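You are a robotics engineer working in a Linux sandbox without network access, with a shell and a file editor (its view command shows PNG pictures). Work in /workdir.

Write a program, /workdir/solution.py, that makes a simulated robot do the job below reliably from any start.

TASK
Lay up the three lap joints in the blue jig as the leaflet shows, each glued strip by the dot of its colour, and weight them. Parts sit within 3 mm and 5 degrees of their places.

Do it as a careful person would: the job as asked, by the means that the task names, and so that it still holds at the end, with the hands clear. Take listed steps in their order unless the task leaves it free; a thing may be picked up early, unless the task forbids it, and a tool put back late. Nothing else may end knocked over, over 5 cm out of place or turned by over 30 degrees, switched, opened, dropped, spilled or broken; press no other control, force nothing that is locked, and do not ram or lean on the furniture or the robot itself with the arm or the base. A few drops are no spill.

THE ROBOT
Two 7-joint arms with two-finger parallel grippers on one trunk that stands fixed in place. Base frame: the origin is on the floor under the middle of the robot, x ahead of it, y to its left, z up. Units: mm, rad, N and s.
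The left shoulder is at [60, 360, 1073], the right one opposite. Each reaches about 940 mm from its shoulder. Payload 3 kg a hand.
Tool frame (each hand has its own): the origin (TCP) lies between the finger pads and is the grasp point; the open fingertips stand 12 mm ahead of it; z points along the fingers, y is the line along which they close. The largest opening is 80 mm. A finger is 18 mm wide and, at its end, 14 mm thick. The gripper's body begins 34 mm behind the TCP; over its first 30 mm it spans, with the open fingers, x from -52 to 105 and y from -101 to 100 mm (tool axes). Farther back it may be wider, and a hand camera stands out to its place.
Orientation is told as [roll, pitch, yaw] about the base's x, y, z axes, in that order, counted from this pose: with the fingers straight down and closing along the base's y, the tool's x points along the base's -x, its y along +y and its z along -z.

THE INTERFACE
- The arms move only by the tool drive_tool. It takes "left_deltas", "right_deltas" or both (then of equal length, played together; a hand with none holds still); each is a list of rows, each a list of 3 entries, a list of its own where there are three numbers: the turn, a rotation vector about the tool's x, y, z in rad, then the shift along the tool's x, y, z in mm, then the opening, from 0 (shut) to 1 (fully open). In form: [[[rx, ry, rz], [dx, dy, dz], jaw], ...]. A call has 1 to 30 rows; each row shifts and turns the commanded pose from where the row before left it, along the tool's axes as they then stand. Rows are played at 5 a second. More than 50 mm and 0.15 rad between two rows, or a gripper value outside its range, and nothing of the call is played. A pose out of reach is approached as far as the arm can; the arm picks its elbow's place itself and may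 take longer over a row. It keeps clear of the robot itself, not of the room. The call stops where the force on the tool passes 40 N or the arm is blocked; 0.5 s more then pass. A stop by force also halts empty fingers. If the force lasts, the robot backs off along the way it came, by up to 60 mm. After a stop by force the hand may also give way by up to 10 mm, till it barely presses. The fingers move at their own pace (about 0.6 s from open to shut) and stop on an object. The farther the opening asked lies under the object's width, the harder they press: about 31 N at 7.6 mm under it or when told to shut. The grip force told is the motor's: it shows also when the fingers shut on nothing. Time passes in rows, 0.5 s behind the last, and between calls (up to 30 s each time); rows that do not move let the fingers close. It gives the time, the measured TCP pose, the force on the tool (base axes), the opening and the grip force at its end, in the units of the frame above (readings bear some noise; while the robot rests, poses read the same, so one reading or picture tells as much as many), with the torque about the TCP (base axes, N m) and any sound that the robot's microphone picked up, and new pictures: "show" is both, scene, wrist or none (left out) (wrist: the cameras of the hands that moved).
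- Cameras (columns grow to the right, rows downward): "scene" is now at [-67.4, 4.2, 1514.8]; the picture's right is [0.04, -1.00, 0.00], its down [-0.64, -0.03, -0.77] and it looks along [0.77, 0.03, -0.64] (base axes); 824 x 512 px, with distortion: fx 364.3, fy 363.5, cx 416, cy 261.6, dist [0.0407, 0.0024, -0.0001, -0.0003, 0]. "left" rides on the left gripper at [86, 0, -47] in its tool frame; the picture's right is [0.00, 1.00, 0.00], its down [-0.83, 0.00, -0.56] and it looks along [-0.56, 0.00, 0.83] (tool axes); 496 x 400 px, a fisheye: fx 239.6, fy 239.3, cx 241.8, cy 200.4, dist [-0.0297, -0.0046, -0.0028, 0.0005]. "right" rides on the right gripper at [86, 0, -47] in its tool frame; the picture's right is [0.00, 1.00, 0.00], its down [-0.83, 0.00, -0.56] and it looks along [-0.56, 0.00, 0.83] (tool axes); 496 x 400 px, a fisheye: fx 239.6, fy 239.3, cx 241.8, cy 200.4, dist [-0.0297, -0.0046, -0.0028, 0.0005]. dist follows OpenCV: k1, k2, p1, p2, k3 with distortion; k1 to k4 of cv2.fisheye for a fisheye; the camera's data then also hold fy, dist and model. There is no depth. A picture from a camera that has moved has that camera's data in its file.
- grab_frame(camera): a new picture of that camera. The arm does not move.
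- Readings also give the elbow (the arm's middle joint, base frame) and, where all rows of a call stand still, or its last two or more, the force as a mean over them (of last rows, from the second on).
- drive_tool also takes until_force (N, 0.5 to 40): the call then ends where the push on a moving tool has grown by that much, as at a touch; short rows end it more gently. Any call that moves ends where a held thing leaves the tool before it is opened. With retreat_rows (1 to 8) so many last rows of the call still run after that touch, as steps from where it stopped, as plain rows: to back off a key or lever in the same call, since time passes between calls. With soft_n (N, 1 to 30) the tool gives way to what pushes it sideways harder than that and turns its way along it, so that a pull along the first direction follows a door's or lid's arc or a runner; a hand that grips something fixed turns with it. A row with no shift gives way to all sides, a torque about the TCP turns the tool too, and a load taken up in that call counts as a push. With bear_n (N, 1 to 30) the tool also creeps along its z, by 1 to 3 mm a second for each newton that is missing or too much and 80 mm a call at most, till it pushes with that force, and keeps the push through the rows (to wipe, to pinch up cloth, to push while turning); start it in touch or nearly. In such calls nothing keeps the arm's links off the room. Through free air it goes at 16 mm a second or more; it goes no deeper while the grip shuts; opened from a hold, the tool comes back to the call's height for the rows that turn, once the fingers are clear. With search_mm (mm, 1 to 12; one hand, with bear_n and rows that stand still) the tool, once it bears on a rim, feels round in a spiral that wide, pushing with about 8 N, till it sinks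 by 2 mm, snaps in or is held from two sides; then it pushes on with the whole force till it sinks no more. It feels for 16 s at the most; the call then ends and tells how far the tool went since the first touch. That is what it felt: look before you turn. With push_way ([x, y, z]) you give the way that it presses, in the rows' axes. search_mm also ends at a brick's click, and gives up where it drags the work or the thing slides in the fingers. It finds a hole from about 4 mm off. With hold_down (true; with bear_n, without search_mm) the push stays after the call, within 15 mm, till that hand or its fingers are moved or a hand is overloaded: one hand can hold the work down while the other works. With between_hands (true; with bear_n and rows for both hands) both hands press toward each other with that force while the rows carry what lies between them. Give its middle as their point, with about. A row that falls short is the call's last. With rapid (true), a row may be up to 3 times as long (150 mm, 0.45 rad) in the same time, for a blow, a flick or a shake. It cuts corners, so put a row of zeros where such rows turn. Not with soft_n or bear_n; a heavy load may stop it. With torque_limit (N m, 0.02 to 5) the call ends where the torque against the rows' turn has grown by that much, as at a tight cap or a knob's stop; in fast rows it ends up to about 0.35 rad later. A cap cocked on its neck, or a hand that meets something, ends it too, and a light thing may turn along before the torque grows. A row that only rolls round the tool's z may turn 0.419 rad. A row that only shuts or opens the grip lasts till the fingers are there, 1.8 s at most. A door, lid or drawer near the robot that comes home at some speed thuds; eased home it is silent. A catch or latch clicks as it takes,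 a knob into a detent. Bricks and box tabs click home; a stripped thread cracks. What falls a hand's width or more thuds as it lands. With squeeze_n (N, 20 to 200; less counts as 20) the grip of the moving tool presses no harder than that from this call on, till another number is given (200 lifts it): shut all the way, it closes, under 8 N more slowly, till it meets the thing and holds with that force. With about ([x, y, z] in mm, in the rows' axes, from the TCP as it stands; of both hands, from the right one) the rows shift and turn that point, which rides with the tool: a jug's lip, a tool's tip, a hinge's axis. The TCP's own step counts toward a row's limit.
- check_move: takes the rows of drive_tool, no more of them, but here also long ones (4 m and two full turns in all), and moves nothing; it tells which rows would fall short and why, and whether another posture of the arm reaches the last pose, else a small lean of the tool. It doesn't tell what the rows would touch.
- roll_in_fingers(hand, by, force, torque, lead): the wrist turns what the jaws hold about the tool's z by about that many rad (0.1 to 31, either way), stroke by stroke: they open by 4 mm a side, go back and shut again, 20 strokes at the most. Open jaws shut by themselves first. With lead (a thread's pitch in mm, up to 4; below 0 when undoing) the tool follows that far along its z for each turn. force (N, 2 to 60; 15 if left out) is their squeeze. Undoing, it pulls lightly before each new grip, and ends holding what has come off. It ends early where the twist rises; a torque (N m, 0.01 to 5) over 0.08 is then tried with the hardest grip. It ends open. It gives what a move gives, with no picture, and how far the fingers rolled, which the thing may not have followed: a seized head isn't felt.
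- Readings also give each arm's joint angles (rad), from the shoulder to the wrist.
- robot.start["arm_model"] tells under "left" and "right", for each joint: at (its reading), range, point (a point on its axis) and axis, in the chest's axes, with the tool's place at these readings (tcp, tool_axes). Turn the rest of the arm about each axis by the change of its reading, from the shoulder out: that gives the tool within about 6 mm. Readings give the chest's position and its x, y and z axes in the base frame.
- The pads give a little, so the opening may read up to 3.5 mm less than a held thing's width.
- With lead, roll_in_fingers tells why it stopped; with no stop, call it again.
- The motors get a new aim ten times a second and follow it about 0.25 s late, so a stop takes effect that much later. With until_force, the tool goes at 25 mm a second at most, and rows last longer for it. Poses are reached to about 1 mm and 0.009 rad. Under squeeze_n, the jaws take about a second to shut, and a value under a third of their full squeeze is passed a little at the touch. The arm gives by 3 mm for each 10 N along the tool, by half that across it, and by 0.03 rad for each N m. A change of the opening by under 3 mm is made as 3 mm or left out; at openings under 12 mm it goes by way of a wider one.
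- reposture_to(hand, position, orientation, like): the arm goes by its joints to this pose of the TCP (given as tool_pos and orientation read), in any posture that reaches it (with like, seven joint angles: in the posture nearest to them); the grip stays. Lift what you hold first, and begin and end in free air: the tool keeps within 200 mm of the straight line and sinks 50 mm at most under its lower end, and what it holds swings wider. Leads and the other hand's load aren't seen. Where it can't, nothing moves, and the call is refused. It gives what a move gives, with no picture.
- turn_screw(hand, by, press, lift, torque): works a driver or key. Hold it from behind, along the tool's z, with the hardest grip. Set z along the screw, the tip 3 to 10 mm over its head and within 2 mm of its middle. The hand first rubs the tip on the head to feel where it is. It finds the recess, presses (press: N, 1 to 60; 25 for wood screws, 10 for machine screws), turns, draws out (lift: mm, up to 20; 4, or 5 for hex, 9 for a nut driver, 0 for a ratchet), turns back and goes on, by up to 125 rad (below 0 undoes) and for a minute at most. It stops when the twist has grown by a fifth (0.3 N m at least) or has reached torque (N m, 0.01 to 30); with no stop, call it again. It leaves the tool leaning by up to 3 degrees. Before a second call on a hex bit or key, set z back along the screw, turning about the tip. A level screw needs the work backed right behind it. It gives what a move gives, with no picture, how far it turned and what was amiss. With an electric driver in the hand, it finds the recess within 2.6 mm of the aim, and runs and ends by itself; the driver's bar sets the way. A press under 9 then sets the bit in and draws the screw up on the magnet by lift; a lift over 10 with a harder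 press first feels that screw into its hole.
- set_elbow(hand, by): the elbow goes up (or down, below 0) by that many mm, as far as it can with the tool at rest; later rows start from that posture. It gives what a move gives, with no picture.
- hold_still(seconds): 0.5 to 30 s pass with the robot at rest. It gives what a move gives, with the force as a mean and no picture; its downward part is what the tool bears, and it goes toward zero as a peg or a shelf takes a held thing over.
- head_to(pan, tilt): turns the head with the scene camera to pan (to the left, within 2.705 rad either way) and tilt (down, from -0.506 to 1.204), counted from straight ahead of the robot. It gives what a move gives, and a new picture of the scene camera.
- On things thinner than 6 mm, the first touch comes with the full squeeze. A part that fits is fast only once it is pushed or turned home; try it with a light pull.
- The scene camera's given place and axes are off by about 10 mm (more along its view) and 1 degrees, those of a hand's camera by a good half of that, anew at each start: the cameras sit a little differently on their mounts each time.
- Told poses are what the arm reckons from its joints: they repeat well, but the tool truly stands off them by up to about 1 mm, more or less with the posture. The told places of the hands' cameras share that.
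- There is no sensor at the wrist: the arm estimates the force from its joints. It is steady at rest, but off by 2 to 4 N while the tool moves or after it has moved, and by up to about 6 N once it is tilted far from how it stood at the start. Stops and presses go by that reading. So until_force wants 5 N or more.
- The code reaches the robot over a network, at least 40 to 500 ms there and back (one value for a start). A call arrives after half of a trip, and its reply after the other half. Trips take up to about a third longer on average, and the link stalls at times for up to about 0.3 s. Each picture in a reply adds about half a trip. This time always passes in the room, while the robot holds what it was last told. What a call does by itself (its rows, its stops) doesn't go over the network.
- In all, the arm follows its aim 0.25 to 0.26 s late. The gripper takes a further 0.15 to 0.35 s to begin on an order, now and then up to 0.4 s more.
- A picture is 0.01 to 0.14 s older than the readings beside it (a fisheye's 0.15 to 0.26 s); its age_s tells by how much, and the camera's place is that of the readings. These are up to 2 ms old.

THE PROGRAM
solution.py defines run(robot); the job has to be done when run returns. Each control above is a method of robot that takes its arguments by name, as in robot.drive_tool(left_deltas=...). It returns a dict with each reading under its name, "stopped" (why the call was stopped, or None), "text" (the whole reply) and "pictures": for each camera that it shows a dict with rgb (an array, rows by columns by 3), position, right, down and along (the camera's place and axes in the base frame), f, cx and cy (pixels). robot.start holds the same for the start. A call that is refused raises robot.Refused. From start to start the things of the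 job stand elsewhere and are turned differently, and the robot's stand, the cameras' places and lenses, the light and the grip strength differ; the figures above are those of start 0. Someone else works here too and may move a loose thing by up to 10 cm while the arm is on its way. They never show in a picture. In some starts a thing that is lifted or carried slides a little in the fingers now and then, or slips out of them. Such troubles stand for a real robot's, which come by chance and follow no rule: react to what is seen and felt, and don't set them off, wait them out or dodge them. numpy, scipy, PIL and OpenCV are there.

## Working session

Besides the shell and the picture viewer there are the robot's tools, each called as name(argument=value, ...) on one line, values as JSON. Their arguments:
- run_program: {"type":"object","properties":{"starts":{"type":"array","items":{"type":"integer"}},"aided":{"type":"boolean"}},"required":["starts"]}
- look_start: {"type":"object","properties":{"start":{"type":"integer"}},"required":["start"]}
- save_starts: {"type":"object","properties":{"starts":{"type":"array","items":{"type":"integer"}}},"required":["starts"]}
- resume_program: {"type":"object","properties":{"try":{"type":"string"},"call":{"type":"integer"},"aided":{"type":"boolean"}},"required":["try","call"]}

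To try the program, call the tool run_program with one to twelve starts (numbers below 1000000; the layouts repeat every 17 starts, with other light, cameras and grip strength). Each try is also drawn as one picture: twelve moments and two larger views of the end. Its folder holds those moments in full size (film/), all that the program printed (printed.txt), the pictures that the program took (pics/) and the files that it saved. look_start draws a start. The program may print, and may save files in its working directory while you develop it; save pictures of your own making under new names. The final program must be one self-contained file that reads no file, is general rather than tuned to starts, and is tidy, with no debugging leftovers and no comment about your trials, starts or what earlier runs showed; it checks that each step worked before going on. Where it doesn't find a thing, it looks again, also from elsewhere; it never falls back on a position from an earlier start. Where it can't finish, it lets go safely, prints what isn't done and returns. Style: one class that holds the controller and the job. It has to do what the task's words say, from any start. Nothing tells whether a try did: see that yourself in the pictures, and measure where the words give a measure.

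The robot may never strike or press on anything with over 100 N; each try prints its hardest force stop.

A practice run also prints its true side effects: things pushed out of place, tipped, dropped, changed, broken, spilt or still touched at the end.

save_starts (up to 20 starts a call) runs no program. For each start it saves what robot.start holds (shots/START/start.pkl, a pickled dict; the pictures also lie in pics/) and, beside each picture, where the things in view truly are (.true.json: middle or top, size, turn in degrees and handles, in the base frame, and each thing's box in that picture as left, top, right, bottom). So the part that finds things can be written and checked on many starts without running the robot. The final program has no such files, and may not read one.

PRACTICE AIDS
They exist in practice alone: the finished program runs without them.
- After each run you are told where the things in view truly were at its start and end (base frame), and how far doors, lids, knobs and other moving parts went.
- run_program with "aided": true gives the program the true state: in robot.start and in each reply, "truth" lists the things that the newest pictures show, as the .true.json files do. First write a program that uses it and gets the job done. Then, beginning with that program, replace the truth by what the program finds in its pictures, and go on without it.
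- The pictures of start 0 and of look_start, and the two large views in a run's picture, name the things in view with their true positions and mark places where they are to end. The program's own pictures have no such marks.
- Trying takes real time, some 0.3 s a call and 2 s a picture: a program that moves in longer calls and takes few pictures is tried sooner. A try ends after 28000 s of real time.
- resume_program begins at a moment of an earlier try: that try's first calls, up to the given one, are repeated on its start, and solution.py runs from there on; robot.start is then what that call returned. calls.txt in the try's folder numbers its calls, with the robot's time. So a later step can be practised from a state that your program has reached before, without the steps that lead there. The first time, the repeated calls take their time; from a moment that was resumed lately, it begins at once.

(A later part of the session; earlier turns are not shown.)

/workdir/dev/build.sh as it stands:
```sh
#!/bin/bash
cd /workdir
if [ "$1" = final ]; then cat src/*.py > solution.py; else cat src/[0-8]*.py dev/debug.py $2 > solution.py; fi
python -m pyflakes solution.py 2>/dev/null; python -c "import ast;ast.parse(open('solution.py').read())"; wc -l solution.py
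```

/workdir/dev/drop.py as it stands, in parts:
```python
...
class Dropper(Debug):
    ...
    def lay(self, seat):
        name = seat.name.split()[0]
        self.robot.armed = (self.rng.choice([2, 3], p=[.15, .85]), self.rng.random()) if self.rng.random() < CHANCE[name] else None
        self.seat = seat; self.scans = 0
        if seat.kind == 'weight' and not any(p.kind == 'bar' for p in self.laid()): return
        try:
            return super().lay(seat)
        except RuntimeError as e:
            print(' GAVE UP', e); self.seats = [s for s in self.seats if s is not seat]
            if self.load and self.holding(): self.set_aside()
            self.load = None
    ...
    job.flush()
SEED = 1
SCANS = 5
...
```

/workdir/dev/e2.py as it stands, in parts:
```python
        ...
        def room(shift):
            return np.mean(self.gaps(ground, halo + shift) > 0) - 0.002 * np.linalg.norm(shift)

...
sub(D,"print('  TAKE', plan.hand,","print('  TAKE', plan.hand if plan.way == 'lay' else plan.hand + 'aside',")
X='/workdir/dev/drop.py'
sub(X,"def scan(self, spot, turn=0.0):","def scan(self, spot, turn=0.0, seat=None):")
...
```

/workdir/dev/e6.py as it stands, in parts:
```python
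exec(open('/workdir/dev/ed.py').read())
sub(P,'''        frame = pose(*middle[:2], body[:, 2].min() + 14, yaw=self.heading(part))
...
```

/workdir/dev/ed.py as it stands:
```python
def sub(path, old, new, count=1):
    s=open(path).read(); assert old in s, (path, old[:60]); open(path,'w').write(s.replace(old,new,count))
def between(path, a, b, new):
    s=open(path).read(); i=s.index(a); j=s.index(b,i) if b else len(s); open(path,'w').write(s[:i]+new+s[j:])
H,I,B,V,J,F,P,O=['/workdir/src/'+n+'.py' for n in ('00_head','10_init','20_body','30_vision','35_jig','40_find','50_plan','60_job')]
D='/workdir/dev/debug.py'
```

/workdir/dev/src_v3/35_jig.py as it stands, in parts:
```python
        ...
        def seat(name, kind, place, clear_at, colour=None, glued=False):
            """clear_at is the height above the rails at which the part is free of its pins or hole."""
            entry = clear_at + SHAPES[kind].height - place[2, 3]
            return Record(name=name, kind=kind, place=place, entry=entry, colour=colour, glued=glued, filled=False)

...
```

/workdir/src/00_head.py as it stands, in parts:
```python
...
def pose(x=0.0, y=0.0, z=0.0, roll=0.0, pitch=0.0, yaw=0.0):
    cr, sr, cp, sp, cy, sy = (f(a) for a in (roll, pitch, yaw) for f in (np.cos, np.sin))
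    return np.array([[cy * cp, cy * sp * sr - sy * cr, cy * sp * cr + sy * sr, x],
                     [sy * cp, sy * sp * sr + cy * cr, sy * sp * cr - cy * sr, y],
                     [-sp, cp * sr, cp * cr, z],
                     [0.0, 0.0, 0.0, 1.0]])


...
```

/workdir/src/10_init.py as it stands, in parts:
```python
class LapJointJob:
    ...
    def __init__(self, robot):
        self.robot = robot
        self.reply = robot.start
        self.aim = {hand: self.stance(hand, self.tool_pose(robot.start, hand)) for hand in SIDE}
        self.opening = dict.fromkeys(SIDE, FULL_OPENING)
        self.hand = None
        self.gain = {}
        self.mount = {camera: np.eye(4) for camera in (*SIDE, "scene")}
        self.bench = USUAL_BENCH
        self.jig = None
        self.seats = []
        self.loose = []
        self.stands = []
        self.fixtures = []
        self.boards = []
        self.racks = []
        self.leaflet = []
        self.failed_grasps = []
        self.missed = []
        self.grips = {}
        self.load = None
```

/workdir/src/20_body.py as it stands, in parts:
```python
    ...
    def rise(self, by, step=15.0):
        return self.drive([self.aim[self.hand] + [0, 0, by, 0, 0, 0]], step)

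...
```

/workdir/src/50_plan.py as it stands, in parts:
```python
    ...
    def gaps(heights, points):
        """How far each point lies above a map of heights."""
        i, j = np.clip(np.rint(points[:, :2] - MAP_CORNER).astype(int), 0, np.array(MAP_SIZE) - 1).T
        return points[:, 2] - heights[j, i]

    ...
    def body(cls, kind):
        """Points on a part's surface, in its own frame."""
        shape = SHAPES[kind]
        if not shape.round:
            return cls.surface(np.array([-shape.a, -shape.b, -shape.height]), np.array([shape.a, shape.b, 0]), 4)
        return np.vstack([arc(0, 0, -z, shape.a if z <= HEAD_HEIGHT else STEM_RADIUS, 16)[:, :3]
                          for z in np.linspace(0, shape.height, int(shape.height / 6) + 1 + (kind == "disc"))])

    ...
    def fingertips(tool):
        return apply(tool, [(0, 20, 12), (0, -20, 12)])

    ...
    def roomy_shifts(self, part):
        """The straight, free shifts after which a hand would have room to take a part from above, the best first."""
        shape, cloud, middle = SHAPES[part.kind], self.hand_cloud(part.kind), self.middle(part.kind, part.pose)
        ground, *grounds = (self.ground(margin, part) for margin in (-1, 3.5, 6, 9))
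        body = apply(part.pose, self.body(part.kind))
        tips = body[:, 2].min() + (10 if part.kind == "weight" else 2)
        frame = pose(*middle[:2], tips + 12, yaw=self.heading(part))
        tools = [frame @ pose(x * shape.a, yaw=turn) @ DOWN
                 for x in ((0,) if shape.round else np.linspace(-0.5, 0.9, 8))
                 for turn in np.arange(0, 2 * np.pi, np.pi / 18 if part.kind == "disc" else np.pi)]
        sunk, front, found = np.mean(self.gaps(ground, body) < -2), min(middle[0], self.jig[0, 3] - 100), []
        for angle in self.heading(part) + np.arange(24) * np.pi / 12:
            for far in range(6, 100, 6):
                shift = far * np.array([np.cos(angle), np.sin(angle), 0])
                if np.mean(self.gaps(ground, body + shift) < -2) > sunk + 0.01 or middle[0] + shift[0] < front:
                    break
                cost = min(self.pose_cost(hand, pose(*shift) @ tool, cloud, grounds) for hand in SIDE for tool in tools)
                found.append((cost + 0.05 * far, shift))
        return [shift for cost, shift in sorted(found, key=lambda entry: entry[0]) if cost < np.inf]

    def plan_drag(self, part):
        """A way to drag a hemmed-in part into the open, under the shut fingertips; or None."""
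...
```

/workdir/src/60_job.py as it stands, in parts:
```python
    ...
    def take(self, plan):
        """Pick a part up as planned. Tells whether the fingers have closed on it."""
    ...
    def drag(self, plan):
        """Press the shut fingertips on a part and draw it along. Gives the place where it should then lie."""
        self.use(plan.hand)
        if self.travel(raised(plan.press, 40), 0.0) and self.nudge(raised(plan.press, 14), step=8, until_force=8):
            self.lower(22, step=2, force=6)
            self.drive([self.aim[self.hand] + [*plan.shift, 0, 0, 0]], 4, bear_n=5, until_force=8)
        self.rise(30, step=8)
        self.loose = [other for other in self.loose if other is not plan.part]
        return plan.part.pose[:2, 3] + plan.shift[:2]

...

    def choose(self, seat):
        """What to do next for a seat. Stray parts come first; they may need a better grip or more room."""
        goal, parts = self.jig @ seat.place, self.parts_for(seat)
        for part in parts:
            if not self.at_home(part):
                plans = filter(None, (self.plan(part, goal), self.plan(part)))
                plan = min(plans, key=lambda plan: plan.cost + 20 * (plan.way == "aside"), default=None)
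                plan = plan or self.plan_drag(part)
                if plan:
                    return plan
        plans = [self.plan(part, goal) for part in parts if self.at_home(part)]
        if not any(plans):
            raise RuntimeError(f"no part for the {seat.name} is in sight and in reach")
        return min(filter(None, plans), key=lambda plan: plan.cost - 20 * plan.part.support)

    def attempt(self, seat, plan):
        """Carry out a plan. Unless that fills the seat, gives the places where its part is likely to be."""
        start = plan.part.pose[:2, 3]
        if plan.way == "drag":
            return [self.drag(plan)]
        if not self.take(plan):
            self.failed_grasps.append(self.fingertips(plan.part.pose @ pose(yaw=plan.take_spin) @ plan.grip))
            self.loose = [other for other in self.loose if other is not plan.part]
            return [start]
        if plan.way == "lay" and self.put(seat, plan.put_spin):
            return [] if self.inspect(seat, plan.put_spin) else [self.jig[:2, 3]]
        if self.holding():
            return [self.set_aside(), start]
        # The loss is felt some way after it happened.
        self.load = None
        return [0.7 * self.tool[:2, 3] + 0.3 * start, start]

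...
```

```bash
cd /workdir && cp -r src dev/src_v4 && python - <<'EOF'
exec(open('/workdir/dev/ed.py').read())
sub(O,'''    def choose(self, seat):
        """What to do next for a seat. Stray parts come first; they may need a better grip or more room."""''',
'''    def choose(self, seat):
        """What to do next for a seat. Stray parts come first; they may need a better grip or more room."""''')
sub(O,'''                plan = plan or self.plan_drag(part)
                if plan:''','''                if not plan or (self.stuck and not part.level):
                    plan = self.plan_drag(part) or plan
                if plan:''')
sub(O,'''        start = plan.part.pose[:2, 3]
        if plan.way == "drag":
            return [self.drag(plan)]
        if not self.take(plan):
''','''        start = plan.part.pose[:2, 3]
        self.stuck = plan.way != "drag" and not self.take(plan)
        if plan.way == "drag":
            return [self.drag(plan)]
        if self.stuck:
''')
sub(O,'''        self.rise(30, step=8)
        self.loose''','''        self.rise(30, step=8)
        self.failed_grasps.append(self.fingertips(plan.press))
        self.loose''')
sub(I,'''        self.missed = []
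''','''        self.stuck = False
        self.missed = []
''')
sub(P,'''                found.append((cost + 0.05 * far, shift))''','''                propped = self.gaps(ground, body * (1, 1, 0) + shift).min() < -body[:, 2].min() - 4
                found.append((cost + 0.05 * far + 10 * propped, shift))''')
EOF
sed -i 's/self.rng.random()) if self.rng.random() < CHANCE/FAR * self.rng.random()) if self.rng.random() < CHANCE/' dev/drop.py
python - <<'EOF'
p='/workdir/dev/drop.py'
s=open(p).read()
s=s.replace("        if seat.kind == 'weight' and not","        if name in SKIP: return\n        if seat.kind == 'weight' and not")
s=s[:s.index('SEED = 1')]+'''SEED = 2
SCANS = 7
FAR = 0.4
SKIP = ('guide', 'weight')
CHANCE = dict(glued=1, disc=0, plain=1, guide=.6, weight=.9)
'''
s=s.replace("[2, 3], p=[.15, .85]","[2, 3], p=[0, 1]")
open(p,'w').write(s)
EOF
dev/build.sh dev dev/drop.py; cat dev/drops.py
```

```text
1632 solution.py
import sys,re,glob,os,numpy as np
runs=[r for a in sys.argv[1:] if a[0]!='-' for r in sorted(glob.glob(f'/workdir/runs/{a}*'),key=lambda r:int(r.split('start')[1]))]
num=lambda s:[float(x) for x in re.findall(r'-?\d+\.?\d*',s)]
tot={}
for run in runs:
    print('##',os.path.basename(run)); old=set()
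    for sec in re.split(r'\n(?=== LAY)',open(f'{run}/log.txt').read())[1:]:
        if not re.search('DROPPED|FAILED|held thing|!!set|!!seek|!!insp|Stopped|Traceback|GAVE',sec): continue
        L=sec.split('\n'); out=[L[0][7:].replace('of the ','').replace('on the ','').replace(' joint','').replace(' strip','')+':']; kind=[k for k in('strip','disc','bar','weight') if k in L[0]][0]; first=True
        for i,l in enumerate(L[1:],1):
            s=l.strip()
            if 'DROPPED' in l or 'held thing' in l: out.append('drop')
            elif s.startswith('TAKE F'): out.append('TAKEFAIL')
            elif s.startswith('TAKE'):
                n=num(s)
                if not first: out.append(f'take(c{n[0]:.0f} o{n[1]:.0f} z{n[3]:.1f} r{n[4]:.0f} p{n[5]:.0f})')
                first=False
            elif s.startswith('detect'):
                v=re.search(r' v(\d+) (\S+)',s); found=[]; true=[]
                for m in L[i+1:]:
                    m=m.strip()
                    if m.startswith('TRUE'): true.append((m[5:m.index('[')].replace('laminate','green').replace('copper','orange').replace('aluminium','silver'),num(m)))
                    elif m.startswith(('strip ','disc ','bar ','weight ')): found.append((m.split('[')[0],num(m)))
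                    else: break
                t=f'SCAN v{v[1]}'; used=set()
                for name,n in true:
                    hit=[k for k,(fn,f) in enumerate(found) if fn.split()[0]==name.split()[-1] and np.linalg.norm(np.array(f[:3])-n[:3])<(38 if 'weight' in name else 7)]
                    used|=set(hit); key=(name,tuple(np.rint(np.array(n[:3])/4)))
                    if key not in old or (not hit and name.split()[-1]==kind):
                        t+=f' <{name.replace(" strip ","").split()[-1] if "strip" not in name else name[:-7]} jig({n[7]:.0f},{n[8]:.0f}) z{n[2]:.0f} t{n[4]:.0f} '+(f'seen {found[hit[0]][1][6]:.2f}' if hit else 'UNSEEN')+'>'
                    old.add(key)
                if len(found)>len(used): t+=f' false{len(found)-len(used)}'
                out.append(t)
            elif s.startswith('!!') and 'no plan' not in s: out.append(s[2:40].split(' [')[0])
            elif 'NOT THERE' in l and 'force on the tool changed' not in l: out.append('STOP('+s.split('NOT THERE')[1][:100]+')')
            elif s.startswith(('lies','sunk F','DRAG')): out.append(s[:40])
            elif s.startswith('GAVE'): out.append('GAVEUP '+('scans' if 'scans' in s else 'noplan' if 'no part' in s else s))
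            elif l and not l.startswith((' ','Not done','The three')): out.append(l)
        ok='GAVE' not in sec and 'Stopped' not in sec; tot.setdefault(kind,[]).append(ok)
        if not ok or '-a' in sys.argv: print('  ',' '.join(out))
print({k:f'{sum(v)}/{len(v)}' for k,v in tot.items()})
```

run_program(starts=[1,2,3,4], aided=true)

```text
start 1: the program ran to its end; ended at 644 s after 330 calls; force stops 0; side effects: none; picture: runs/020_start1/film.png
truly, at the start (base frame, mm): bonding jig middle [710.0, 0.0, 864.0], turned -90.0 degrees; glued aluminium strip middle [771.0, 260.0, 847.0], turned -82.0 degrees; spacer disc middle [737.0, -214.0, 847.0], turned -91.0 degrees; plain aluminium strip middle [754.0, 379.0, 847.0], turned -82.0 degrees; plunger weight middle [803.0, -215.0, 873.0], turned -91.0 degrees; glued copper strip middle [640.0, 363.0, 847.0], turned -82.0 degrees; spacer disc middle [736.0, -269.0, 847.0], turned -91.0 degrees; plain copper strip middle [714.0, 252.0, 847.0], turned -82.0 degrees; plunger weight middle [802.0, -270.0, 873.0], turned -91.0 degrees; glued laminate strip middle [697.0, 371.0, 847.0], turned -82.0 degrees; spacer disc middle [735.0, -324.0, 847.0], turned -91.0 degrees; plain laminate strip middle [656.0, 244.0, 847.0], turned -82.0 degrees; plunger weight middle [801.0, -325.0, 873.0], turned -91.0 degrees; guide bar middle [676.0, -268.0, 851.0], turned -91.0 degrees; parts board middle [699.0, 311.0, 838.0], turned -82.0 degrees; parts board middle [732.0, -269.0, 853.0], turned -91.0 degrees
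truly, at the end (base frame, mm): bonding jig middle [710.0, 0.0, 864.0], turned -90.0 degrees; glued aluminium strip middle [660.0, 44.0, 855.0], turned -90.0 degrees; plain aluminium strip middle [660.0, -43.0, 858.0], turned -90.0 degrees; plunger weight middle [803.0, -215.0, 873.0], turned -91.0 degrees; glued copper strip middle [710.0, 44.0, 855.0], turned -90.0 degrees; plain copper strip middle [710.0, -43.0, 858.0], turned -90.0 degrees; plunger weight middle [802.0, -270.0, 873.0], turned -91.0 degrees; glued laminate strip middle [760.0, 44.0, 855.0], turned -90.0 degrees; plain laminate strip middle [760.0, -43.0, 858.0], turned -90.0 degrees; plunger weight middle [801.0, -325.0, 873.0], turned -91.0 degrees; guide bar middle [676.0, -268.0, 851.0], turned -91.0 degrees; small dumbbell middle [675.0, -599.0, 875.0], turned -90.0 degrees; small dumbbell middle [675.0, -653.0, 875.0], turned -90.0 degrees; small dumbbell middle [675.0, -707.0, 875.0], turned -90.0 degrees; ageing tube middle [754.0, -599.0, 888.0], turned -90.0 degrees; parts board middle [699.0, 311.0, 838.0], turned -82.0 degrees
truly, parts that move: second island drawer slides from 0 (shut) to 360 (open) mm: 0 at the start, 0 to 0 on the way, 0 at the end
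The three lap joints are laid up and weighted.

start 2: the program ran to its end; ended at 1522 s after 563 calls; force stops 1, the hardest at 40 N; side effects: none; picture: runs/020_start2/film.png
truly, at the start (base frame, mm): bonding jig middle [704.0, -164.0, 864.0], turned -172.0 degrees; glued aluminium strip middle [763.0, 86.0, 847.0], turned -92.0 degrees; spacer disc middle [699.0, -373.0, 847.0], turned -83.0 degrees; plain aluminium strip middle [766.0, 206.0, 847.0], turned -92.0 degrees; plunger weight middle [765.0, -364.0, 873.0], turned -83.0 degrees; glued copper strip middle [651.0, 209.0, 847.0], turned -92.0 degrees; spacer disc middle [706.0, -427.0, 847.0], turned -83.0 degrees; plain copper strip middle [705.0, 88.0, 847.0], turned -92.0 degrees; plunger weight middle [772.0, -419.0, 873.0], turned -83.0 degrees; glued laminate strip middle [709.0, 207.0, 847.0], turned -92.0 degrees; spacer disc middle [713.0, -482.0, 847.0], turned -83.0 degrees; plain laminate strip middle [647.0, 89.0, 847.0], turned -92.0 degrees; plunger weight middle [779.0, -474.0, 873.0], turned -83.0 degrees; guide bar middle [647.0, -435.0, 851.0], turned -83.0 degrees; parts board middle [702.0, -428.0, 853.0], turned -83.0 degrees
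truly, at the end (base frame, mm): bonding jig middle [704.0, -164.0, 864.0], turned -172.0 degrees; glued aluminium strip middle [642.0, 211.0, 840.0], turned -99.0 degrees; spacer disc middle [630.0, -224.0, 855.0], turned -45.0 degrees; plain aluminium strip middle [680.0, 74.0, 843.0], turned 89.0 degrees; plunger weight middle [765.0, -364.0, 873.0], turned -83.0 degrees; glued copper strip middle [747.0, -158.0, 855.0], turned -172.0 degrees; spacer disc middle [617.0, -125.0, 855.0], turned -88.0 degrees; plain copper strip middle [685.0, 80.0, 841.0], turned -91.0 degrees; plunger weight middle [772.0, -419.0, 873.0], turned -83.0 degrees; glued laminate strip middle [754.0, -207.0, 855.0], turned -173.0 degrees; spacer disc middle [623.0, -175.0, 855.0], turned -123.0 degrees; plain laminate strip middle [667.0, 26.0, 831.0], turned -96.0 degrees; plunger weight middle [779.0, -474.0, 873.0], turned -83.0 degrees; guide bar middle [647.0, -435.0, 851.0], turned -83.0 degrees; parts board middle [702.0, -428.0, 853.0], turned -83.0 degrees; small dumbbell middle [675.0, -749.0, 875.0], turned -90.0 degrees
truly, parts that move: second island drawer slides from 0 (shut) to 360 (open) mm: 0 at the start, 0 to 0 on the way, 0 at the end
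The three lap joints are laid up and weighted.

start 3: the program ran to its end; ended at 1747 s after 684 calls; force stops 0; side effects: none; picture: runs/020_start3/film.png
truly, at the start (base frame, mm): bonding jig middle [710.0, -150.0, 864.0], turned -90.0 degrees; glued aluminium strip middle [764.0, 78.0, 847.0], turned -94.0 degrees; spacer disc middle [739.0, -409.0, 847.0], turned -102.0 degrees; plain aluminium strip middle [772.0, 198.0, 847.0], turned -94.0 degrees; plunger weight middle [804.0, -423.0, 873.0], turned -102.0 degrees; glued copper strip middle [656.0, 205.0, 847.0], turned -94.0 degrees; spacer disc middle [727.0, -463.0, 847.0], turned -102.0 degrees; plain copper strip middle [706.0, 82.0, 847.0], turned -94.0 degrees; plunger weight middle [792.0, -477.0, 873.0], turned -102.0 degrees; glued laminate strip middle [714.0, 202.0, 847.0], turned -94.0 degrees; spacer disc middle [716.0, -517.0, 847.0], turned -102.0 degrees; plain laminate strip middle [648.0, 86.0, 847.0], turned -94.0 degrees; plunger weight middle [780.0, -531.0, 873.0], turned -102.0 degrees; guide bar middle [669.0, -450.0, 851.0], turned -102.0 degrees; parts board middle [704.0, 142.0, 838.0], turned -94.0 degrees; parts board middle [724.0, -462.0, 853.0], turned -102.0 degrees
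truly, at the end (base frame, mm): bonding jig middle [661.0, -115.0, 864.0], turned -90.0 degrees; glued aluminium strip middle [734.0, 57.0, 839.0], turned -92.0 degrees; spacer disc middle [661.0, -197.0, 855.0], turned 30.0 degrees; plain aluminium strip middle [611.0, -159.0, 857.0], turned -90.0 degrees; plunger weight middle [804.0, -423.0, 873.0], turned -102.0 degrees; glued copper strip middle [655.0, 208.0, 847.0], turned -94.0 degrees; plain copper strip middle [686.0, 86.0, 839.0], turned -96.0 degrees; plunger weight middle [792.0, -477.0, 873.0], turned -102.0 degrees; glued laminate strip middle [675.0, 87.0, 841.0], turned -97.0 degrees; plain laminate strip middle [711.0, -160.0, 857.0], turned -90.0 degrees; plunger weight middle [780.0, -531.0, 873.0], turned -102.0 degrees; guide bar middle [669.0, -450.0, 851.0], turned -102.0 degrees; parts board middle [724.0, -462.0, 853.0], turned -102.0 degrees; small dumbbell middle [675.0, -749.0, 875.0], turned -90.0 degrees
truly, parts that move: second island drawer slides from 0 (shut) to 360 (open) mm: 0 at the start, 0 to 0 on the way, 0 at the end
The three lap joints are laid up and weighted.

start 4: the program ran to its end; ended at 1097 s after 448 calls; force stops 0; side effects: none; picture: runs/020_start4/film.png
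truly, at the start (base frame, mm): bonding jig middle [760.0, -100.0, 864.0], turned -90.0 degrees; glued aluminium strip middle [786.0, 119.0, 847.0], turned -88.0 degrees; spacer disc middle [765.0, -310.0, 847.0], turned -90.0 degrees; plain aluminium strip middle [782.0, 239.0, 847.0], turned -88.0 degrees; plunger weight middle [831.0, -310.0, 873.0], turned -90.0 degrees; glued copper strip middle [667.0, 235.0, 847.0], turned -88.0 degrees; spacer disc middle [764.0, -365.0, 847.0], turned -90.0 degrees; plain copper strip middle [728.0, 117.0, 847.0], turned -88.0 degrees; plunger weight middle [830.0, -365.0, 873.0], turned -90.0 degrees; glued laminate strip middle [724.0, 237.0, 847.0], turned -88.0 degrees; spacer disc middle [764.0, -420.0, 847.0], turned -90.0 degrees; plain laminate strip middle [670.0, 115.0, 847.0], turned -88.0 degrees; plunger weight middle [830.0, -420.0, 873.0], turned -90.0 degrees; guide bar middle [704.0, -365.0, 851.0], turned -90.0 degrees; parts board middle [720.0, 177.0, 838.0], turned -88.0 degrees
truly, at the end (base frame, mm): bonding jig middle [760.0, -100.0, 864.0], turned -90.0 degrees; glued aluminium strip middle [710.0, -56.0, 855.0], turned -90.0 degrees; plain aluminium strip middle [710.0, -143.0, 858.0], turned -90.0 degrees; plunger weight middle [831.0, -310.0, 873.0], turned -90.0 degrees; glued copper strip middle [690.0, 152.0, 839.0], turned -87.0 degrees; spacer disc middle [710.0, -182.0, 855.0], turned -13.0 degrees; plain copper strip middle [760.0, -144.0, 857.0], turned -90.0 degrees; plunger weight middle [830.0, -365.0, 873.0], turned -90.0 degrees; glued laminate strip middle [766.0, 98.0, 839.0], turned -88.0 degrees; plain laminate strip middle [811.0, -144.0, 857.0], turned -90.0 degrees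; plunger weight middle [830.0, -420.0, 873.0], turned -90.0 degrees; guide bar middle [704.0, -365.0, 851.0], turned -90.0 degrees; small dumbbell middle [725.0, -699.0, 875.0], turned -90.0 degrees
truly, parts that move: second island drawer slides from 0 (shut) to 360 (open) mm: 0 at the start, 0 to 0 on the way, 0 at the end
The three lap joints are laid up and weighted.
```

```bash
cd /workdir && python dev/drops.py 020 -a | cut -c1-1200
```

```text
## 020_start1
   glued green: drop SCAN v17 <glued green jig(-268,8) z849 t0 seen 0.99> take(c18 o45 z5.1 r0 p5) lies 1.0
   glued orange: drop SCAN v29 <glued orange jig(-320,-60) z849 t1 seen 1.00> take(c5 o-6 z6.6 r0 p-0) lies 1.3
   glued silver: drop SCAN v40 <glued silver jig(-234,50) z844 t21 seen 1.00> take(c35 o-45 z6.5 r-13 p24) set aside SCAN v46 take(c2 o14 z4.4 r0 p-0) lies 1.1
   plain green: drop SCAN v75 <plain green jig(-161,-23) z842 t4 seen 1.00> take(c11 o-3 z5.8 r0 p-10) lies 1.4
   plain orange: drop SCAN v88 <plain orange jig(-196,3) z842 t16 seen 1.00> take(c16 o16 z8.0 r0 p-10) lies 1.5
   plain silver: drop SCAN v99 <plain silver jig(-300,27) z839 t0 seen 1.00> take(c39 o-6 z10.2 r0 p-0) lies 0.9
## 020_start2
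   glued green: drop SCAN v17 <glued green jig(10,-213) z849 t0 seen 0.95> take(c12 o-6 z6.6 r0 p-0) slid v20 lies 0.8
   glued orange: drop SCAN v29 <glued orange jig(-15,-251) z849 t0 seen 0.76> take(c42 o14 z9.5 r-3 p-0) lies 0.5
   glued silver: drop SCAN v40 <glued silver jig(-76,-229) z845 t25 seen 0.99> false1 take(c87 o-47 z6.7 r-18 p5) STOP( None) STOP( None) TAKEFAIL SCAN v45 <glued silver jig(-82,-228) z843 t19 seen 0.99> <plain silver jig(-116,-357) z847 t0 seen 0.98> <plain orange jig(-39,-250) z847 t0 seen 1.00> <plain green jig(11,-251) z847 t0 seen 1.00> DRAG [-15. -58.   0.] left [754.69 72.32 SCAN v48 <glued silver jig(-81,-224) z839 t0 seen 1.00> <plain silver jig(-116,-354) z847 t0 seen 1.00> <plain orange jig(-38,-247) z847 t0 seen 1.00> <plain green jig(12,-250) z847 t0 seen 1.00> take(c67 o-46 z10.0 r0 p10) set aside SCAN v54 <glued silver jig(10,-379) z845 t25 seen 0.97> take(c99 o43 z6.6 r-26 p18) STOP( None) STOP( None) TAKEFAIL SCAN v59 <glued silver jig(7,-377) z850 t90 UNSEEN> <plain silver jig(-128,-344) z847 t0 seen 0.97> <plain orange jig(-36,-242) z844 t23 UNSEEN> <plain green jig(5,-246) z847 t0 seen 0.97> false1 SCAN v62 <glued silver jig(7,-377) z850 t90 UNSEEN> SCAN v65 <glued silver jig(7,-377) z850 t90 UNSEEN> false1 DRAG [ 51. -19.   0.] right [741.93 -107 GAVEUP scans
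   plain green: drop SCAN v88 <glued silver jig(7,-376) z850 t90 UNSEEN> <plain green jig(7,-190) z842 t165 seen 0.99> take(c6 o12 z8.0 r0 p10) TAKEFAIL SCAN v93 <glued silver jig(7,-376) z851 t90 UNSEEN> <plain green jig(11,-193) z831 t180 UNSEEN> SCAN v96 <glued silver jig(7,-376) z851 t90 UNSEEN> <plain green jig(11,-193) z831 t180 UNSEEN> SCAN v99 <glued silver jig(7,-376) z851 t90 UNSEEN> <plain green jig(11,-193) z831 t180 UNSEEN> SCAN v102 <glued silver jig(7,-376) z851 t90 UNSEEN> <plain green jig(11,-193) z831 t180 UNSEEN> SCAN v105 <glued silver jig(7,-376) z851 t90 UNSEEN> <plain green jig(11,-193) z831 t180 UNSEEN> SCAN v108 <glued silver jig(7,-376) z851 t90 UNSEEN> <plain green jig(11,-193) z831 t180 UNSEEN> GAVEUP scans
   plain orange: DRAG [-23.  -5.   0.] left [705.92 80.56 STOP( None) SCAN v111 <glued silver jig(8,-378) z851 t90 UNSEEN> <plain orange jig(-26,-243) z841 t1 seen 0.97> <plain green jig(11,-193) z831 t180 UNSEEN> TAKEFAIL SCAN v116 <glued silver jig(8,-378) z851 t90 UNSEEN> <plain green jig(11,-193) z831 t180 UNSEEN> take(c56 o42 z10.2 r0 p-0) TAKEFAIL SCAN v121 <glued silver jig(8,-378) z851 t90 UNSEEN> <plain green jig(11,-193) z831 t180 UNSEEN> take(c67 o46 z10.2 r0 p-0) TAKEFAIL SCAN v126 <glued silver jig(9,-378) z851 t90 UNSEEN> <plain green jig(11,-193) z831 t180 UNSEEN> take(c78 o46 z10.2 r0 p-0) TAKEFAIL SCAN v131 <glued silver jig(7,-377) z840 t1 seen 0.98> <plain green jig(11,-193) z831 t180 UNSEEN> take(c90 o38 z10.2 r0 p-0) TAKEFAIL SCAN v136 <plain green jig(11,-193) z831 t180 UNSEEN> take(c99 o46 z10.2 r0 p-0) TAKEFAIL SCAN v141 <plain green jig(11,-193) z831 t180 UNSEEN> take(c110 o46 z10.2 r0 p-0) TAKEFAIL GAVEUP scans
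   plain silver: set aside SCAN v149 <plain orange jig(-27,-242) z841 t1 UNSEEN> <plain green jig(11,-193) z831 t180 UNSEEN> take(c5 o14 z4.4 r0 p-0) TAKEFAIL SCAN v154 <plain orange jig(-27,-242) z841 t1 UNSEEN> <plain green jig(11,-193) z831 t180 UNSEEN> take(c12 o-6 z4.4 r0 p-0) TAKEFAIL SCAN v159 <plain orange jig(-27,-242) z841 t1 UNSEEN> <plain green jig(11,-193) z831 t180 UNSEEN> take(c20 o18 z4.4 r0 p-0) TAKEFAIL SCAN v164 <plain orange jig(-27,-242) z841 t1 UNSEEN> <plain green jig(11,-193) z831 t180 UNSEEN> take(c29 o-6 z4.4 r0 p-0) TAKEFAIL SCAN v169 <plain orange jig(-27,-242) z841 t1 UNSEEN> <plain green jig(11,-193) z831 t180 UNSEEN> take(c35 o25 z9.5 r0 p30) STOP( stopped in row 1 (right hand): the force on the tool passed its limit at 40 N (the readings are fro) TAKEFAIL SCAN v174 <glued silver jig(11,-380) z840 t1 seen 0.96> <plain silver jig(-11,-255) z843 t1 seen 1.00> <plain orange jig(-16,-244) z841 t1 UNSEEN> <plain green jig(11,-193) z831 t180 UNSEEN> take(c64 o47 z10.9 r0 p5) drop SCAN v179 <plain silver jig(-8,-239) z843 t1 seen 0.96> <plain orange jig(-14,-245) z841 t1 UNSEEN> <plain green jig(11,-193) z831 t180 UNSEEN> take(c25 o-38 z6.6 r0 p-0) TAKEFAIL 
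## 020_start3
   glued green: drop SCAN v25 <glued green jig(-269,53) z849 t2 seen 0.94> take(c4 o-2 z4.4 r0 p-0) STOP( None REACH) set aside SCAN v31 take(c2 o14 z4.4 r0 p-0) STOP( None REACH) set aside slid v34 SCAN v37 take(c2 o14 z4.4 r0 p-0) STOP( None REACH) set aside SCAN v43 take(c2 o14 z4.4 r0 p-0) STOP( None REACH) set aside SCAN v49 take(c2 o14 z4.4 r0 p-0) STOP( None REACH) set aside SCAN v55 take(c2 o14 z4.4 r0 p-0) STOP( None REACH) set aside SCAN v61 take(c2 o14 z4.4 r0 p-0) STOP( None REACH) set aside GAVEUP scans
   glued orange: drop SCAN v69 <glued orange jig(-242,-3) z849 t0 seen 1.00> take(c4 o25 z5.1 r0 p5) STOP( None REACH) set aside SCAN v75 take(c2 o14 z4.4 r0 p-0) STOP( None REACH) set aside SCAN v81 take(c2 o14 z4.4 r0 p-0) STOP( None REACH) set aside SCAN v87 take(c4 o14 z4.4 r0 p-0) STOP( None REACH) set aside SCAN v93 take(c2 o14 z4.4 r0 p-0) STOP( None REACH) set aside SCAN v99 take(c2 o14 z4.4 r0 p-0) STOP( None REACH) set aside SCAN v105 take(c2 o14 z4.4 r0 p-0) STOP( None REACH) set aside GAVEUP scans
   glued silver: drop SCAN v113 <glued silver jig(-175,78) z839 t0 seen 0.97> GAVEUP noplan
   plain green: drop SCAN v137 <plain green jig(-146,3) z847 t9 seen 0.98> false2 take(c5 o13 z5.8 r0 p10) lies 1.7
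   plain orange: SCAN v147 <glued silver jig(-176,76) z839 t0 UNSEEN> SCAN v150 <glued silver jig(-176,76) z839 t0 UNSEEN> SCAN v153 <glued silver jig(-176,76) z839 t0 UNSEEN> SCAN v156 <glued silver jig(-176,76) z839 t0 UNSEEN> SCAN v159 <glued silver jig(-176,76) z839 t0 UNSEEN> SCAN v162 <glued silver jig(-176,76) z839 t0 UNSEEN> SCAN v165 <glued silver jig(-176,76) z839 t0 UNSEEN> GAVEUP scans
   plain silver: drop SCAN v170 <glued silver jig(-176,76) z839 t0 UNSEEN> <plain silver jig(-271,90) z844 t16 seen 0.97> take(c59 o7 z9.3 r-7 p5) TAKEFAIL SCAN v175 <glued silver jig(-174,72) z839 t0 UNSEEN> <plain silver jig(-269,71) z840 t1 seen 0.79> DRAG [13. 83.  0.] left [732.86 151.07 8 SCAN v178 <glued silver jig(-174,72) z839 t0 UNSEEN> <plain silver jig(-282,74) z839 t0 seen 0.91> take(c48 o18 z10.2 r0 p-0) STOP( None REACH) set aside SCAN v184 <plain orange jig(-202,28) z843 t20 UNSEEN> <glued green jig(-203,18) z843 t17 UNSEEN> take(c3 o14 z4.4 r0 p-0) lies 2.4
## 020_start4
   glued green: drop SCAN v17 <glued green jig(-255,-7) z839 t0 seen 0.84> DRAG [  5. -78.   0.] left [753.40 153.1 SCAN v20 <glued green jig(-245,-6) z839 t0 seen 0.90> DRAG [  4. -72.   0.] left [755.56 122.9 SCAN v23 <glued green jig(-239,-4) z839 t0 seen 0.93> DRAG [  4. -66.   0.] left [755.56 157.2 SCAN v26 <glued green jig(-229,-2) z839 t0 seen 0.95> DRAG [  3. -54.   0.] left [759.25 108.6 SCAN v29 <glued green jig(-225,-1) z839 t0 seen 0.95> DRAG [  3. -54.   0.] left [761.11 104.0 SCAN v32 <glued green jig(-208,-0) z839 t0 seen 0.94> DRAG [  2. -30.   0.] left [762.62 87.37 SCAN v35 <glued green jig(-200,2) z839 t0 UNSEEN> GAVEUP scans
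   glued orange: drop SCAN v40 <glued orange jig(-266,-68) z844 t5 UNSEEN> <glued green jig(-200,2) z839 t0 UNSEEN> <plain green jig(-214,-68) z842 t176 UNSEEN> SCAN v43 <glued orange jig(-266,-68) z844 t5 UNSEEN> false1 GAVEUP noplan
   glued silver: drop SCAN v48 <glued silver jig(-193,7) z842 t1 seen 1.00> <glued orange jig(-266,-68) z844 t5 UNSEEN> <glued green jig(-200,2) z839 t0 UNSEEN> take(c33 o-44 z8.0 r0 p10) set aside slid v51 SCAN v54 <glued orange jig(-266,-68) z844 t5 UNSEEN> <glued green jig(-200,5) z839 t0 UNSEEN> take(c7 o14 z6.6 r0 p-0) lies 1.4
   plain green: DRAG [  1. -24.   0.] left [692.32 112.7 STOP( None) SCAN v84 <glued orange jig(-251,-69) z839 t0 UNSEEN> <glued green jig(-199,5) z839 t0 UNSEEN> <plain green jig(-191,-69) z841 t176 seen 0.96> set aside SCAN v90 <glued orange jig(-251,-69) z839 t0 UNSEEN> <glued green jig(-199,5) z839 t0 UNSEEN> take(c8 o14 z4.4 r0 p-0) drop SCAN v95 <plain green jig(-138,-61) z847 t177 seen 0.98> take(c9 o11 z7.3 r0 p5) slid v98 lies 1.9
   plain orange: drop SCAN v107 <plain orange jig(-197,-28) z847 t0 seen 1.00> <glued green jig(-198,5) z839 t0 UNSEEN> take(c10 o19 z5.8 r0 p-10) slid v112 lies 2.7
   plain silver: drop SCAN v118 <plain silver jig(-299,3) z839 t180 seen 1.00> <glued green jig(-197,5) z839 t0 UNSEEN> take(c34 o14 z10.2 r0 p-0) set aside SCAN v124 <glued orange jig(-251,-68) z839 t0 UNSEEN> <glued green jig(-197,6) z839 t0 UNSEEN> take(c7 o6 z4.4 r0 p-0) lies 0.9
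{'strip': '14/24'}
```

```bash
cd /workdir && awk '/== LAY glued green/,/== LAY glued orange/' runs/020_start3/log.txt | cut -c1-190 | sed -n 1,75p; grep -n calibrated runs/020_start3/log.txt
```

```text
== LAY glued green strip
   plan direct 3.3s
  TAKE left cost 3.5 grip [14.00 0.00 4.40 | 0.0 -0.0 180.0] spins 0 0 part [712.87 201.21 847.69 | 0.0 0.0 86.4]
   t151.4 r [431.10 -481.00 1129.10 | 0.1 0.2 0.0] miss [ 1.1 -1.  -0.9  2.   4.   0. ] F [-0.6, -0.1, 0.1] w 79.9 sp 318  
   t152.7 l [430.20 480.30 1129.90 | 0.0 -0.0 -0.1] miss [ 0.2  0.3 -0.1  0.   0.  -2. ] F [-0.7, 0.0, 0.5] w 79.9 sp 319  
   t157.2 l [713.70 214.80 928.20 | -0.3 -0.2 -93.7] miss [-0.  -0.4 -0.1 -5.  -4.  -1.3] F [-2.4, 1.2, -0.2] w 34.4 sp 134  
    v21 fit strip [713.15 200.41 846.95 | -0.0 -0.0 86.3] d [-0.78 -0.33 -0.73 | -0.0 -0.0 -0.1] sup 1.00 [1. 1. 1. 1. 1.]
   t161.6 l [715.20 213.70 874.00 | -0.1 -0.3 -93.6] miss [ 0.5 -0.5 -0.3 -2.  -5.  -0.3] F [0.5, -1.6, 0.2] w 34.4 sp 136  
    v22 fit strip [713.24 200.20 847.09 | -0.0 -0.0 86.4] d [-0.20 -0.10 -0.39 | -0.0 -0.0 0.1] sup 1.00 [1. 1. 1. 1. 1.]
   t164.3 l [713.70 213.70 863.50 | -0.1 -0.2 -93.6] miss [-0.  -0.5  0.2 -2.  -3.  -0.3] F [0.4, 1.0, 0.5] w 34.4 sp 137  
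   t166.6 l [713.60 214.20 851.30 | -0.1 -0.2 -93.6] miss [-0.1  0.   0.  -2.  -3.  -0.3] F [-0.4, -0.1, 2.9] w 34.4 sp 137  
   t168.0 l [713.70 214.30 851.50 | -0.1 -0.3 -93.6] miss [-0.   0.1  0.2 -2.  -5.  -0.3] F [-0.6, -0.1, 3.0] w 24.1 sp 137  
  taken
   t169.5 l [713.50 214.10 867.80 | -0.1 -0.2 -93.6] miss [-0.2 -0.1  0.2 -2.  -3.  -0.3] F [1.0, 0.4, -1.2] w 24.1 sp 137  
   t173.4 l [712.00 60.40 873.50 | 0.0 -0.1 -91.7] miss [0. 0. 0. 0. 0. 0.] F [-0.4, 2.0, 0.2] w 0.0 sp 90 NOT THERE DROPPED (practice) 
   t174.7 l [712.20 60.50 929.50 | 0.0 -0.1 -91.7] miss [0.2 0.1 0.4 0.  0.  0. ] F [-0.8, 1.0, 0.0] w 0.0 sp 87  
   t179.5 l [692.30 102.50 999.70 | 0.0 5.8 0.2] miss [ 0.  -0.1  0.2  0.   1.   4. ] F [0.5, 1.6, -0.8] w 79.9 sp 89  
   t183.4 l [626.60 76.10 980.30 | -0.1 -17.1 17.6] miss [ 0.3  0.1  0.8 -2.   2.   7. ] F [-0.4, 0.7, 1.2] w 79.9 sp 207  
   t188.4 l [706.20 111.30 959.40 | -0.2 0.2 -57.1] miss [-0.7  0.2 -0.1 -3.   3.   4. ] F [0.6, -1.1, -0.4] w 79.9 sp 107  
  detect [712.26 102.64] v25 8.5s lacking ['plain orange strip']
      strip green True [712.52 151.53 847.99 | 0.0 0.0 88.4] sup 0.94 True
      TRUE glued laminate strip [713.0, 153.0, 849.0] yaw -93.0 tilt 2 [846.0, 852.0] in jig [-269.   53.   -4.]
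  TAKE left cost 3.8 grip [-2.00 0.00 4.40 | 0.0 -0.0 180.0] spins 0 0 part [712.52 151.53 847.99 | 0.0 0.0 88.4]
   t199.4 l [706.30 111.50 959.60 | -0.1 0.1 -57.0] miss [-0.6  0.4  0.1 -2.   2.   5. ] F [0.9, -0.6, 0.9] w 79.9 sp 107  
   t202.3 l [712.70 149.90 929.10 | -0.1 0.1 -91.8] miss [ 0.2  0.4  0.8 -2.   2.  -2.9] F [0.8, -1.7, 0.5] w 34.0 sp 118  
    v26 fit strip [712.24 151.58 848.22 | 0.0 0.1 87.6] d [0.05 0.28 0.23 | 0.0 0.1 -0.8] sup 0.99 [1. 1. 1. 1. 1.]
   t206.9 l [711.20 150.40 873.20 | -0.2 0.1 -92.5] miss [-0.3  0.9 -0.1 -4.   2.   2.6] F [0.3, 0.3, 2.7] w 34.0 sp 122  
    v27 fit strip [712.20 151.43 848.29 | 0.0 0.2 87.5] d [-0.16 0.04 0.07 | 0.0 0.2 -0.1] sup 0.92 [1.  1.  1.  0.6 1. ]
   t209.7 l [712.20 148.90 863.60 | -0.2 -0.0 -92.5] miss [-0.3  0.4  0.3 -4.   0.   2.6] F [-0.6, 0.5, 0.8] w 34.0 sp 121  
   t211.8 l [712.10 150.20 852.80 | -0.2 0.1 -92.5] miss [-0.4  0.7  0.5 -4.   2.   2.6] F [-0.3, -0.9, 2.5] w 34.0 sp 121  
   t213.3 l [712.10 150.20 852.90 | -0.2 0.1 -92.5] miss [-0.4  0.7  0.6 -4.   2.   2.6] F [-0.4, -0.6, 2.4] w 24.1 sp 121  
  taken
   t214.8 l [712.20 150.40 866.10 | -0.2 0.1 -92.5] miss [-0.3  0.9  0.  -4.   2.   2.6] F [-1.5, -0.6, 0.0] w 24.1 sp 121  
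   t217.3 l [711.40 17.70 885.70 | -0.2 -0.1 -91.1] miss [0. 0. 0. 0. 0. 0.] F [-0.7, -0.3, -1.1] w 24.1 sp 71 NOT THERE None REACH 
   !!set aside
   t218.4 l [711.60 18.10 885.50 | 0.0 0.1 -91.2] miss [ 0.2  0.4 -0.2  3.   4.  -2. ] F [-1.8, -0.3, -1.1] w 24.1 sp 71  
   t219.5 l [711.60 18.10 885.50 | 0.0 0.1 -91.1] miss [ 0.2  0.4 -0.2  3.   4.   0. ] F [-2.0, -0.3, -0.9] w 24.1 sp 71  
      truth glued laminate strip [712.0, 21.0, 881.0] -91.0 2 [879.0, 884.0]
    v28 fit strip [711.42 19.34 880.36 | -0.2 -0.8 89.1] d [0.00 0.21 -0.53 | -0.2 -0.7 0.2] sup 0.92 [0.9 0.8 0.9 1.  1. ]
    v28 fit strip [711.42 19.34 880.36 | -0.2 -0.8 89.1] d [0.00 0.21 -0.53 | -0.2 -0.7 0.2] sup 0.92 [0.9 0.8 0.9 1.  1. ]
   t222.1 l [711.50 18.30 886.90 | -0.1 0.1 -91.1] miss [0.1 0.6 0.2 1.  4.  0. ] F [-1.1, -0.6, -1.5] w 24.1 sp 71  
   t224.0 l [705.60 81.30 870.50 | 0.1 -0.4 -93.3] miss [-0.   0.9  0.8  2.   5.8  6.4] F [-0.9, 0.1, 0.0] w 24.1 sp 105  
   t225.1 l [706.00 80.00 863.80 | 0.2 -1.0 -93.8] miss [0.4 0.6 0.1 3.  3.5 7.1] F [0.3, 0.5, 0.6] w 24.1 sp 105  
   t227.2 l [705.60 80.30 860.10 | 0.1 -0.9 -93.8] miss [0. 0. 0. 0. 0. 0.] F [0.2, -0.8, 1.3] w 24.1 sp 105 NOT THERE stopped in row 6 (left hand): the force on the tool changed by as much 
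   t228.7 l [705.60 80.30 860.10 | 0.1 -0.9 -93.8] miss [0. 0. 0. 0. 0. 0.] F [0.0, -0.6, 0.8] w 34.0 sp 105  
   t230.8 l [705.30 80.20 900.50 | 0.2 -0.9 -93.8] miss [-0.3 -0.1  0.4  1.   0.   0. ] F [-2.5, 0.2, -1.6] w 34.0 sp 105  
   t232.1 l [705.50 80.10 929.20 | 0.2 -1.0 -93.8] miss [-0.1 -0.2  0.1  1.  -2.   0. ] F [-0.5, 0.1, 0.9] w 34.0 sp 102  
   t236.6 l [685.40 80.10 999.40 | 0.1 5.6 0.2] miss [-0.2 -0.3 -0.1  2.  -2.   3. ] F [-0.4, 0.7, -1.7] w 79.5 sp 87  
   t240.4 l [619.80 54.50 978.90 | -0.3 -17.1 17.3] miss [ 0.2  0.7 -0.6 -5.   1.   2. ] F [2.2, 2.0, -1.2] w 79.5 sp 202  
   t245.4 l [700.00 88.70 958.90 | -0.1 -0.1 -57.7] miss [-0.2 -0.2 -0.6 -2.  -2.  -7. ] F [-0.8, -0.6, 1.1] w 79.5 sp 105  
  detect [705.61  80.44] v31 8.4s lacking ['plain orange strip']
  TAKE left cost 2.4 grip [14.00 0.00 4.40 | 0.0 -0.0 180.0] spins 0 0 part [704.96 81.23 849.41 | 0.0 0.0 86.8]
   t256.2 l [700.00 88.90 959.10 | 0.0 -0.2 -57.5] miss [-0.2  0.  -0.4  0.  -4.  -4. ] F [-0.3, -0.3, 1.1] w 79.5 sp 106  
   t259.1 l [705.70 95.30 928.40 | -0.2 -0.2 -93.3] miss [-0.   0.1  0.1 -4.  -3.  -2. ] F [0.2, 1.6, 0.4] w 34.0 sp 106  
    v32 fit strip [705.09 80.89 849.12 | -0.0 0.0 86.7] d [-0.33 -0.15 -0.30 | -0.0 0.0 -0.1] sup 1.00 [1. 1. 1. 1. 1.]
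   t263.4 l [705.60 95.00 876.00 | -0.2 -0.2 -93.3] miss [-0.1 -0.2  0.7 -4.  -3.  -2. ] F [-0.8, 1.6, 0.7] w 34.0 sp 109  
    v33 fit strip [705.03 80.68 849.23 | -0.0 -0.0 86.8] d [-0.20 0.05 0.11 | -0.0 -0.0 0.1] sup 1.00 [1. 1. 1. 1. 1.]
   t266.1 l [705.60 95.20 864.70 | -0.2 -0.1 -93.3] miss [-0.1 -0.   0.4 -4.  -2.  -2. ] F [-1.5, 2.3, 1.0] w 34.0 sp 109  
   t268.2 l [705.60 93.70 854.10 | -0.2 -0.2 -93.3] miss [-0.1 -0.5  0.8 -4.  -3.  -2. ] F [0.1, 1.7, 0.9] w 34.0 sp 108  
   t269.8 l [705.60 93.70 854.00 | -0.2 -0.2 -93.3] miss [-0.1 -0.5  0.7 -4.  -3.  -2. ] F [-0.4, 1.8, 1.4] w 24.4 sp 108  
  taken
   t271.4 l [705.70 94.10 866.60 | -0.2 -0.2 -93.3] miss [-0.  -0.1  0.3 -4.  -3.  -2. ] F [0.1, 0.4, -1.2] w 24.4 sp 109  
   t273.3 l [708.20 13.80 886.40 | 0.0 -0.3 -91.9] miss [0. 0. 0. 0. 0. 0.] F [-0.4, -1.2, 1.6] w 24.4 sp 73 NOT THERE None REACH 
   !!set aside
   t274.5 l [708.20 13.90 886.20 | 0.0 -0.3 -91.4] miss [ 0.   0.1 -0.2  0.   0.   9. ] F [-1.2, -0.2, 0.7] w 24.4 sp 73  
   t275.5 l [708.20 13.80 886.20 | 0.0 -0.3 -91.4] miss [ 0.   0.  -0.2  0.   0.   9. ] F [-1.2, -0.2, 0.5] w 24.4 sp 73  
      truth glued laminate strip [708.0, 2.0, 882.0] -91.0 1 [880.0, 884.0]
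    v34 fit strip [707.77 1.04 881.76 | 0.2 0.3 88.8] d [0.17 0.12 0.31 | 0.2 0.0 0.2] sup 0.81 [1.  0.9 1.  1.  0.1]
    v34 fit strip [707.77 1.04 881.76 | 0.2 0.3 88.8] d [0.17 0.12 0.31 | 0.2 0.0 0.2] sup 0.81 [1.  0.9 1.  1.  0.1]
    v34 fit strip [707.73 0.93 881.05 | 0.6 -1.6 88.8] d [0.06 0.15 0.11 | 0.6 0.4 0.2] sup 0.95 [0.9 0.8 1.  1.  1. ]
   !!slid v34 [0.06 0.15 -0.41 | 0.6 -1.9 0.2]
   t278.6 l [708.20 13.80 887.30 | 0.0 -0.3 -91.4] miss [ 0.   0.  -0.2  0.   0.   9. ] F [-0.8, -0.3, -0.2] w 24.4 sp 73  
   t280.5 l [705.60 94.50 869.20 | -0.2 -1.6 -93.1] miss [-0.9 -0.2 -0.2 -3.   5.6  9.8] F [-0.5, 0.7, 0.2] w 24.4 sp 111  
   t281.6 l [706.20 95.00 864.10 | -0.1 -2.0 -93.6] miss [-1.3  0.3 -0.3 -2.   7.3  9.6] F [0.9, -0.7, -1.2] w 24.4 sp 111  
   t284.1 l [706.90 95.10 854.20 | -0.1 -2.0 -93.6] miss [0. 0. 0. 0. 0. 0.] F [-1.0, 1.3, -0.7] w 24.4 sp 110 NOT THERE stopped in row 8 (left hand): the force on the tool changed by as muc
19:  calibrated [661.98 -116.87 854.26 | 0.0 -0.0 -90.1] res 0.16 [0.60 -1.28 -1.57 | 0.1 0.4 -0.4]
38:  calibrated [660.78 -115.83 853.48 | 0.0 -0.0 -89.9] res 0.23 [-0.62 -4.24 2.90 | 0.6 -0.4 -0.6]
```

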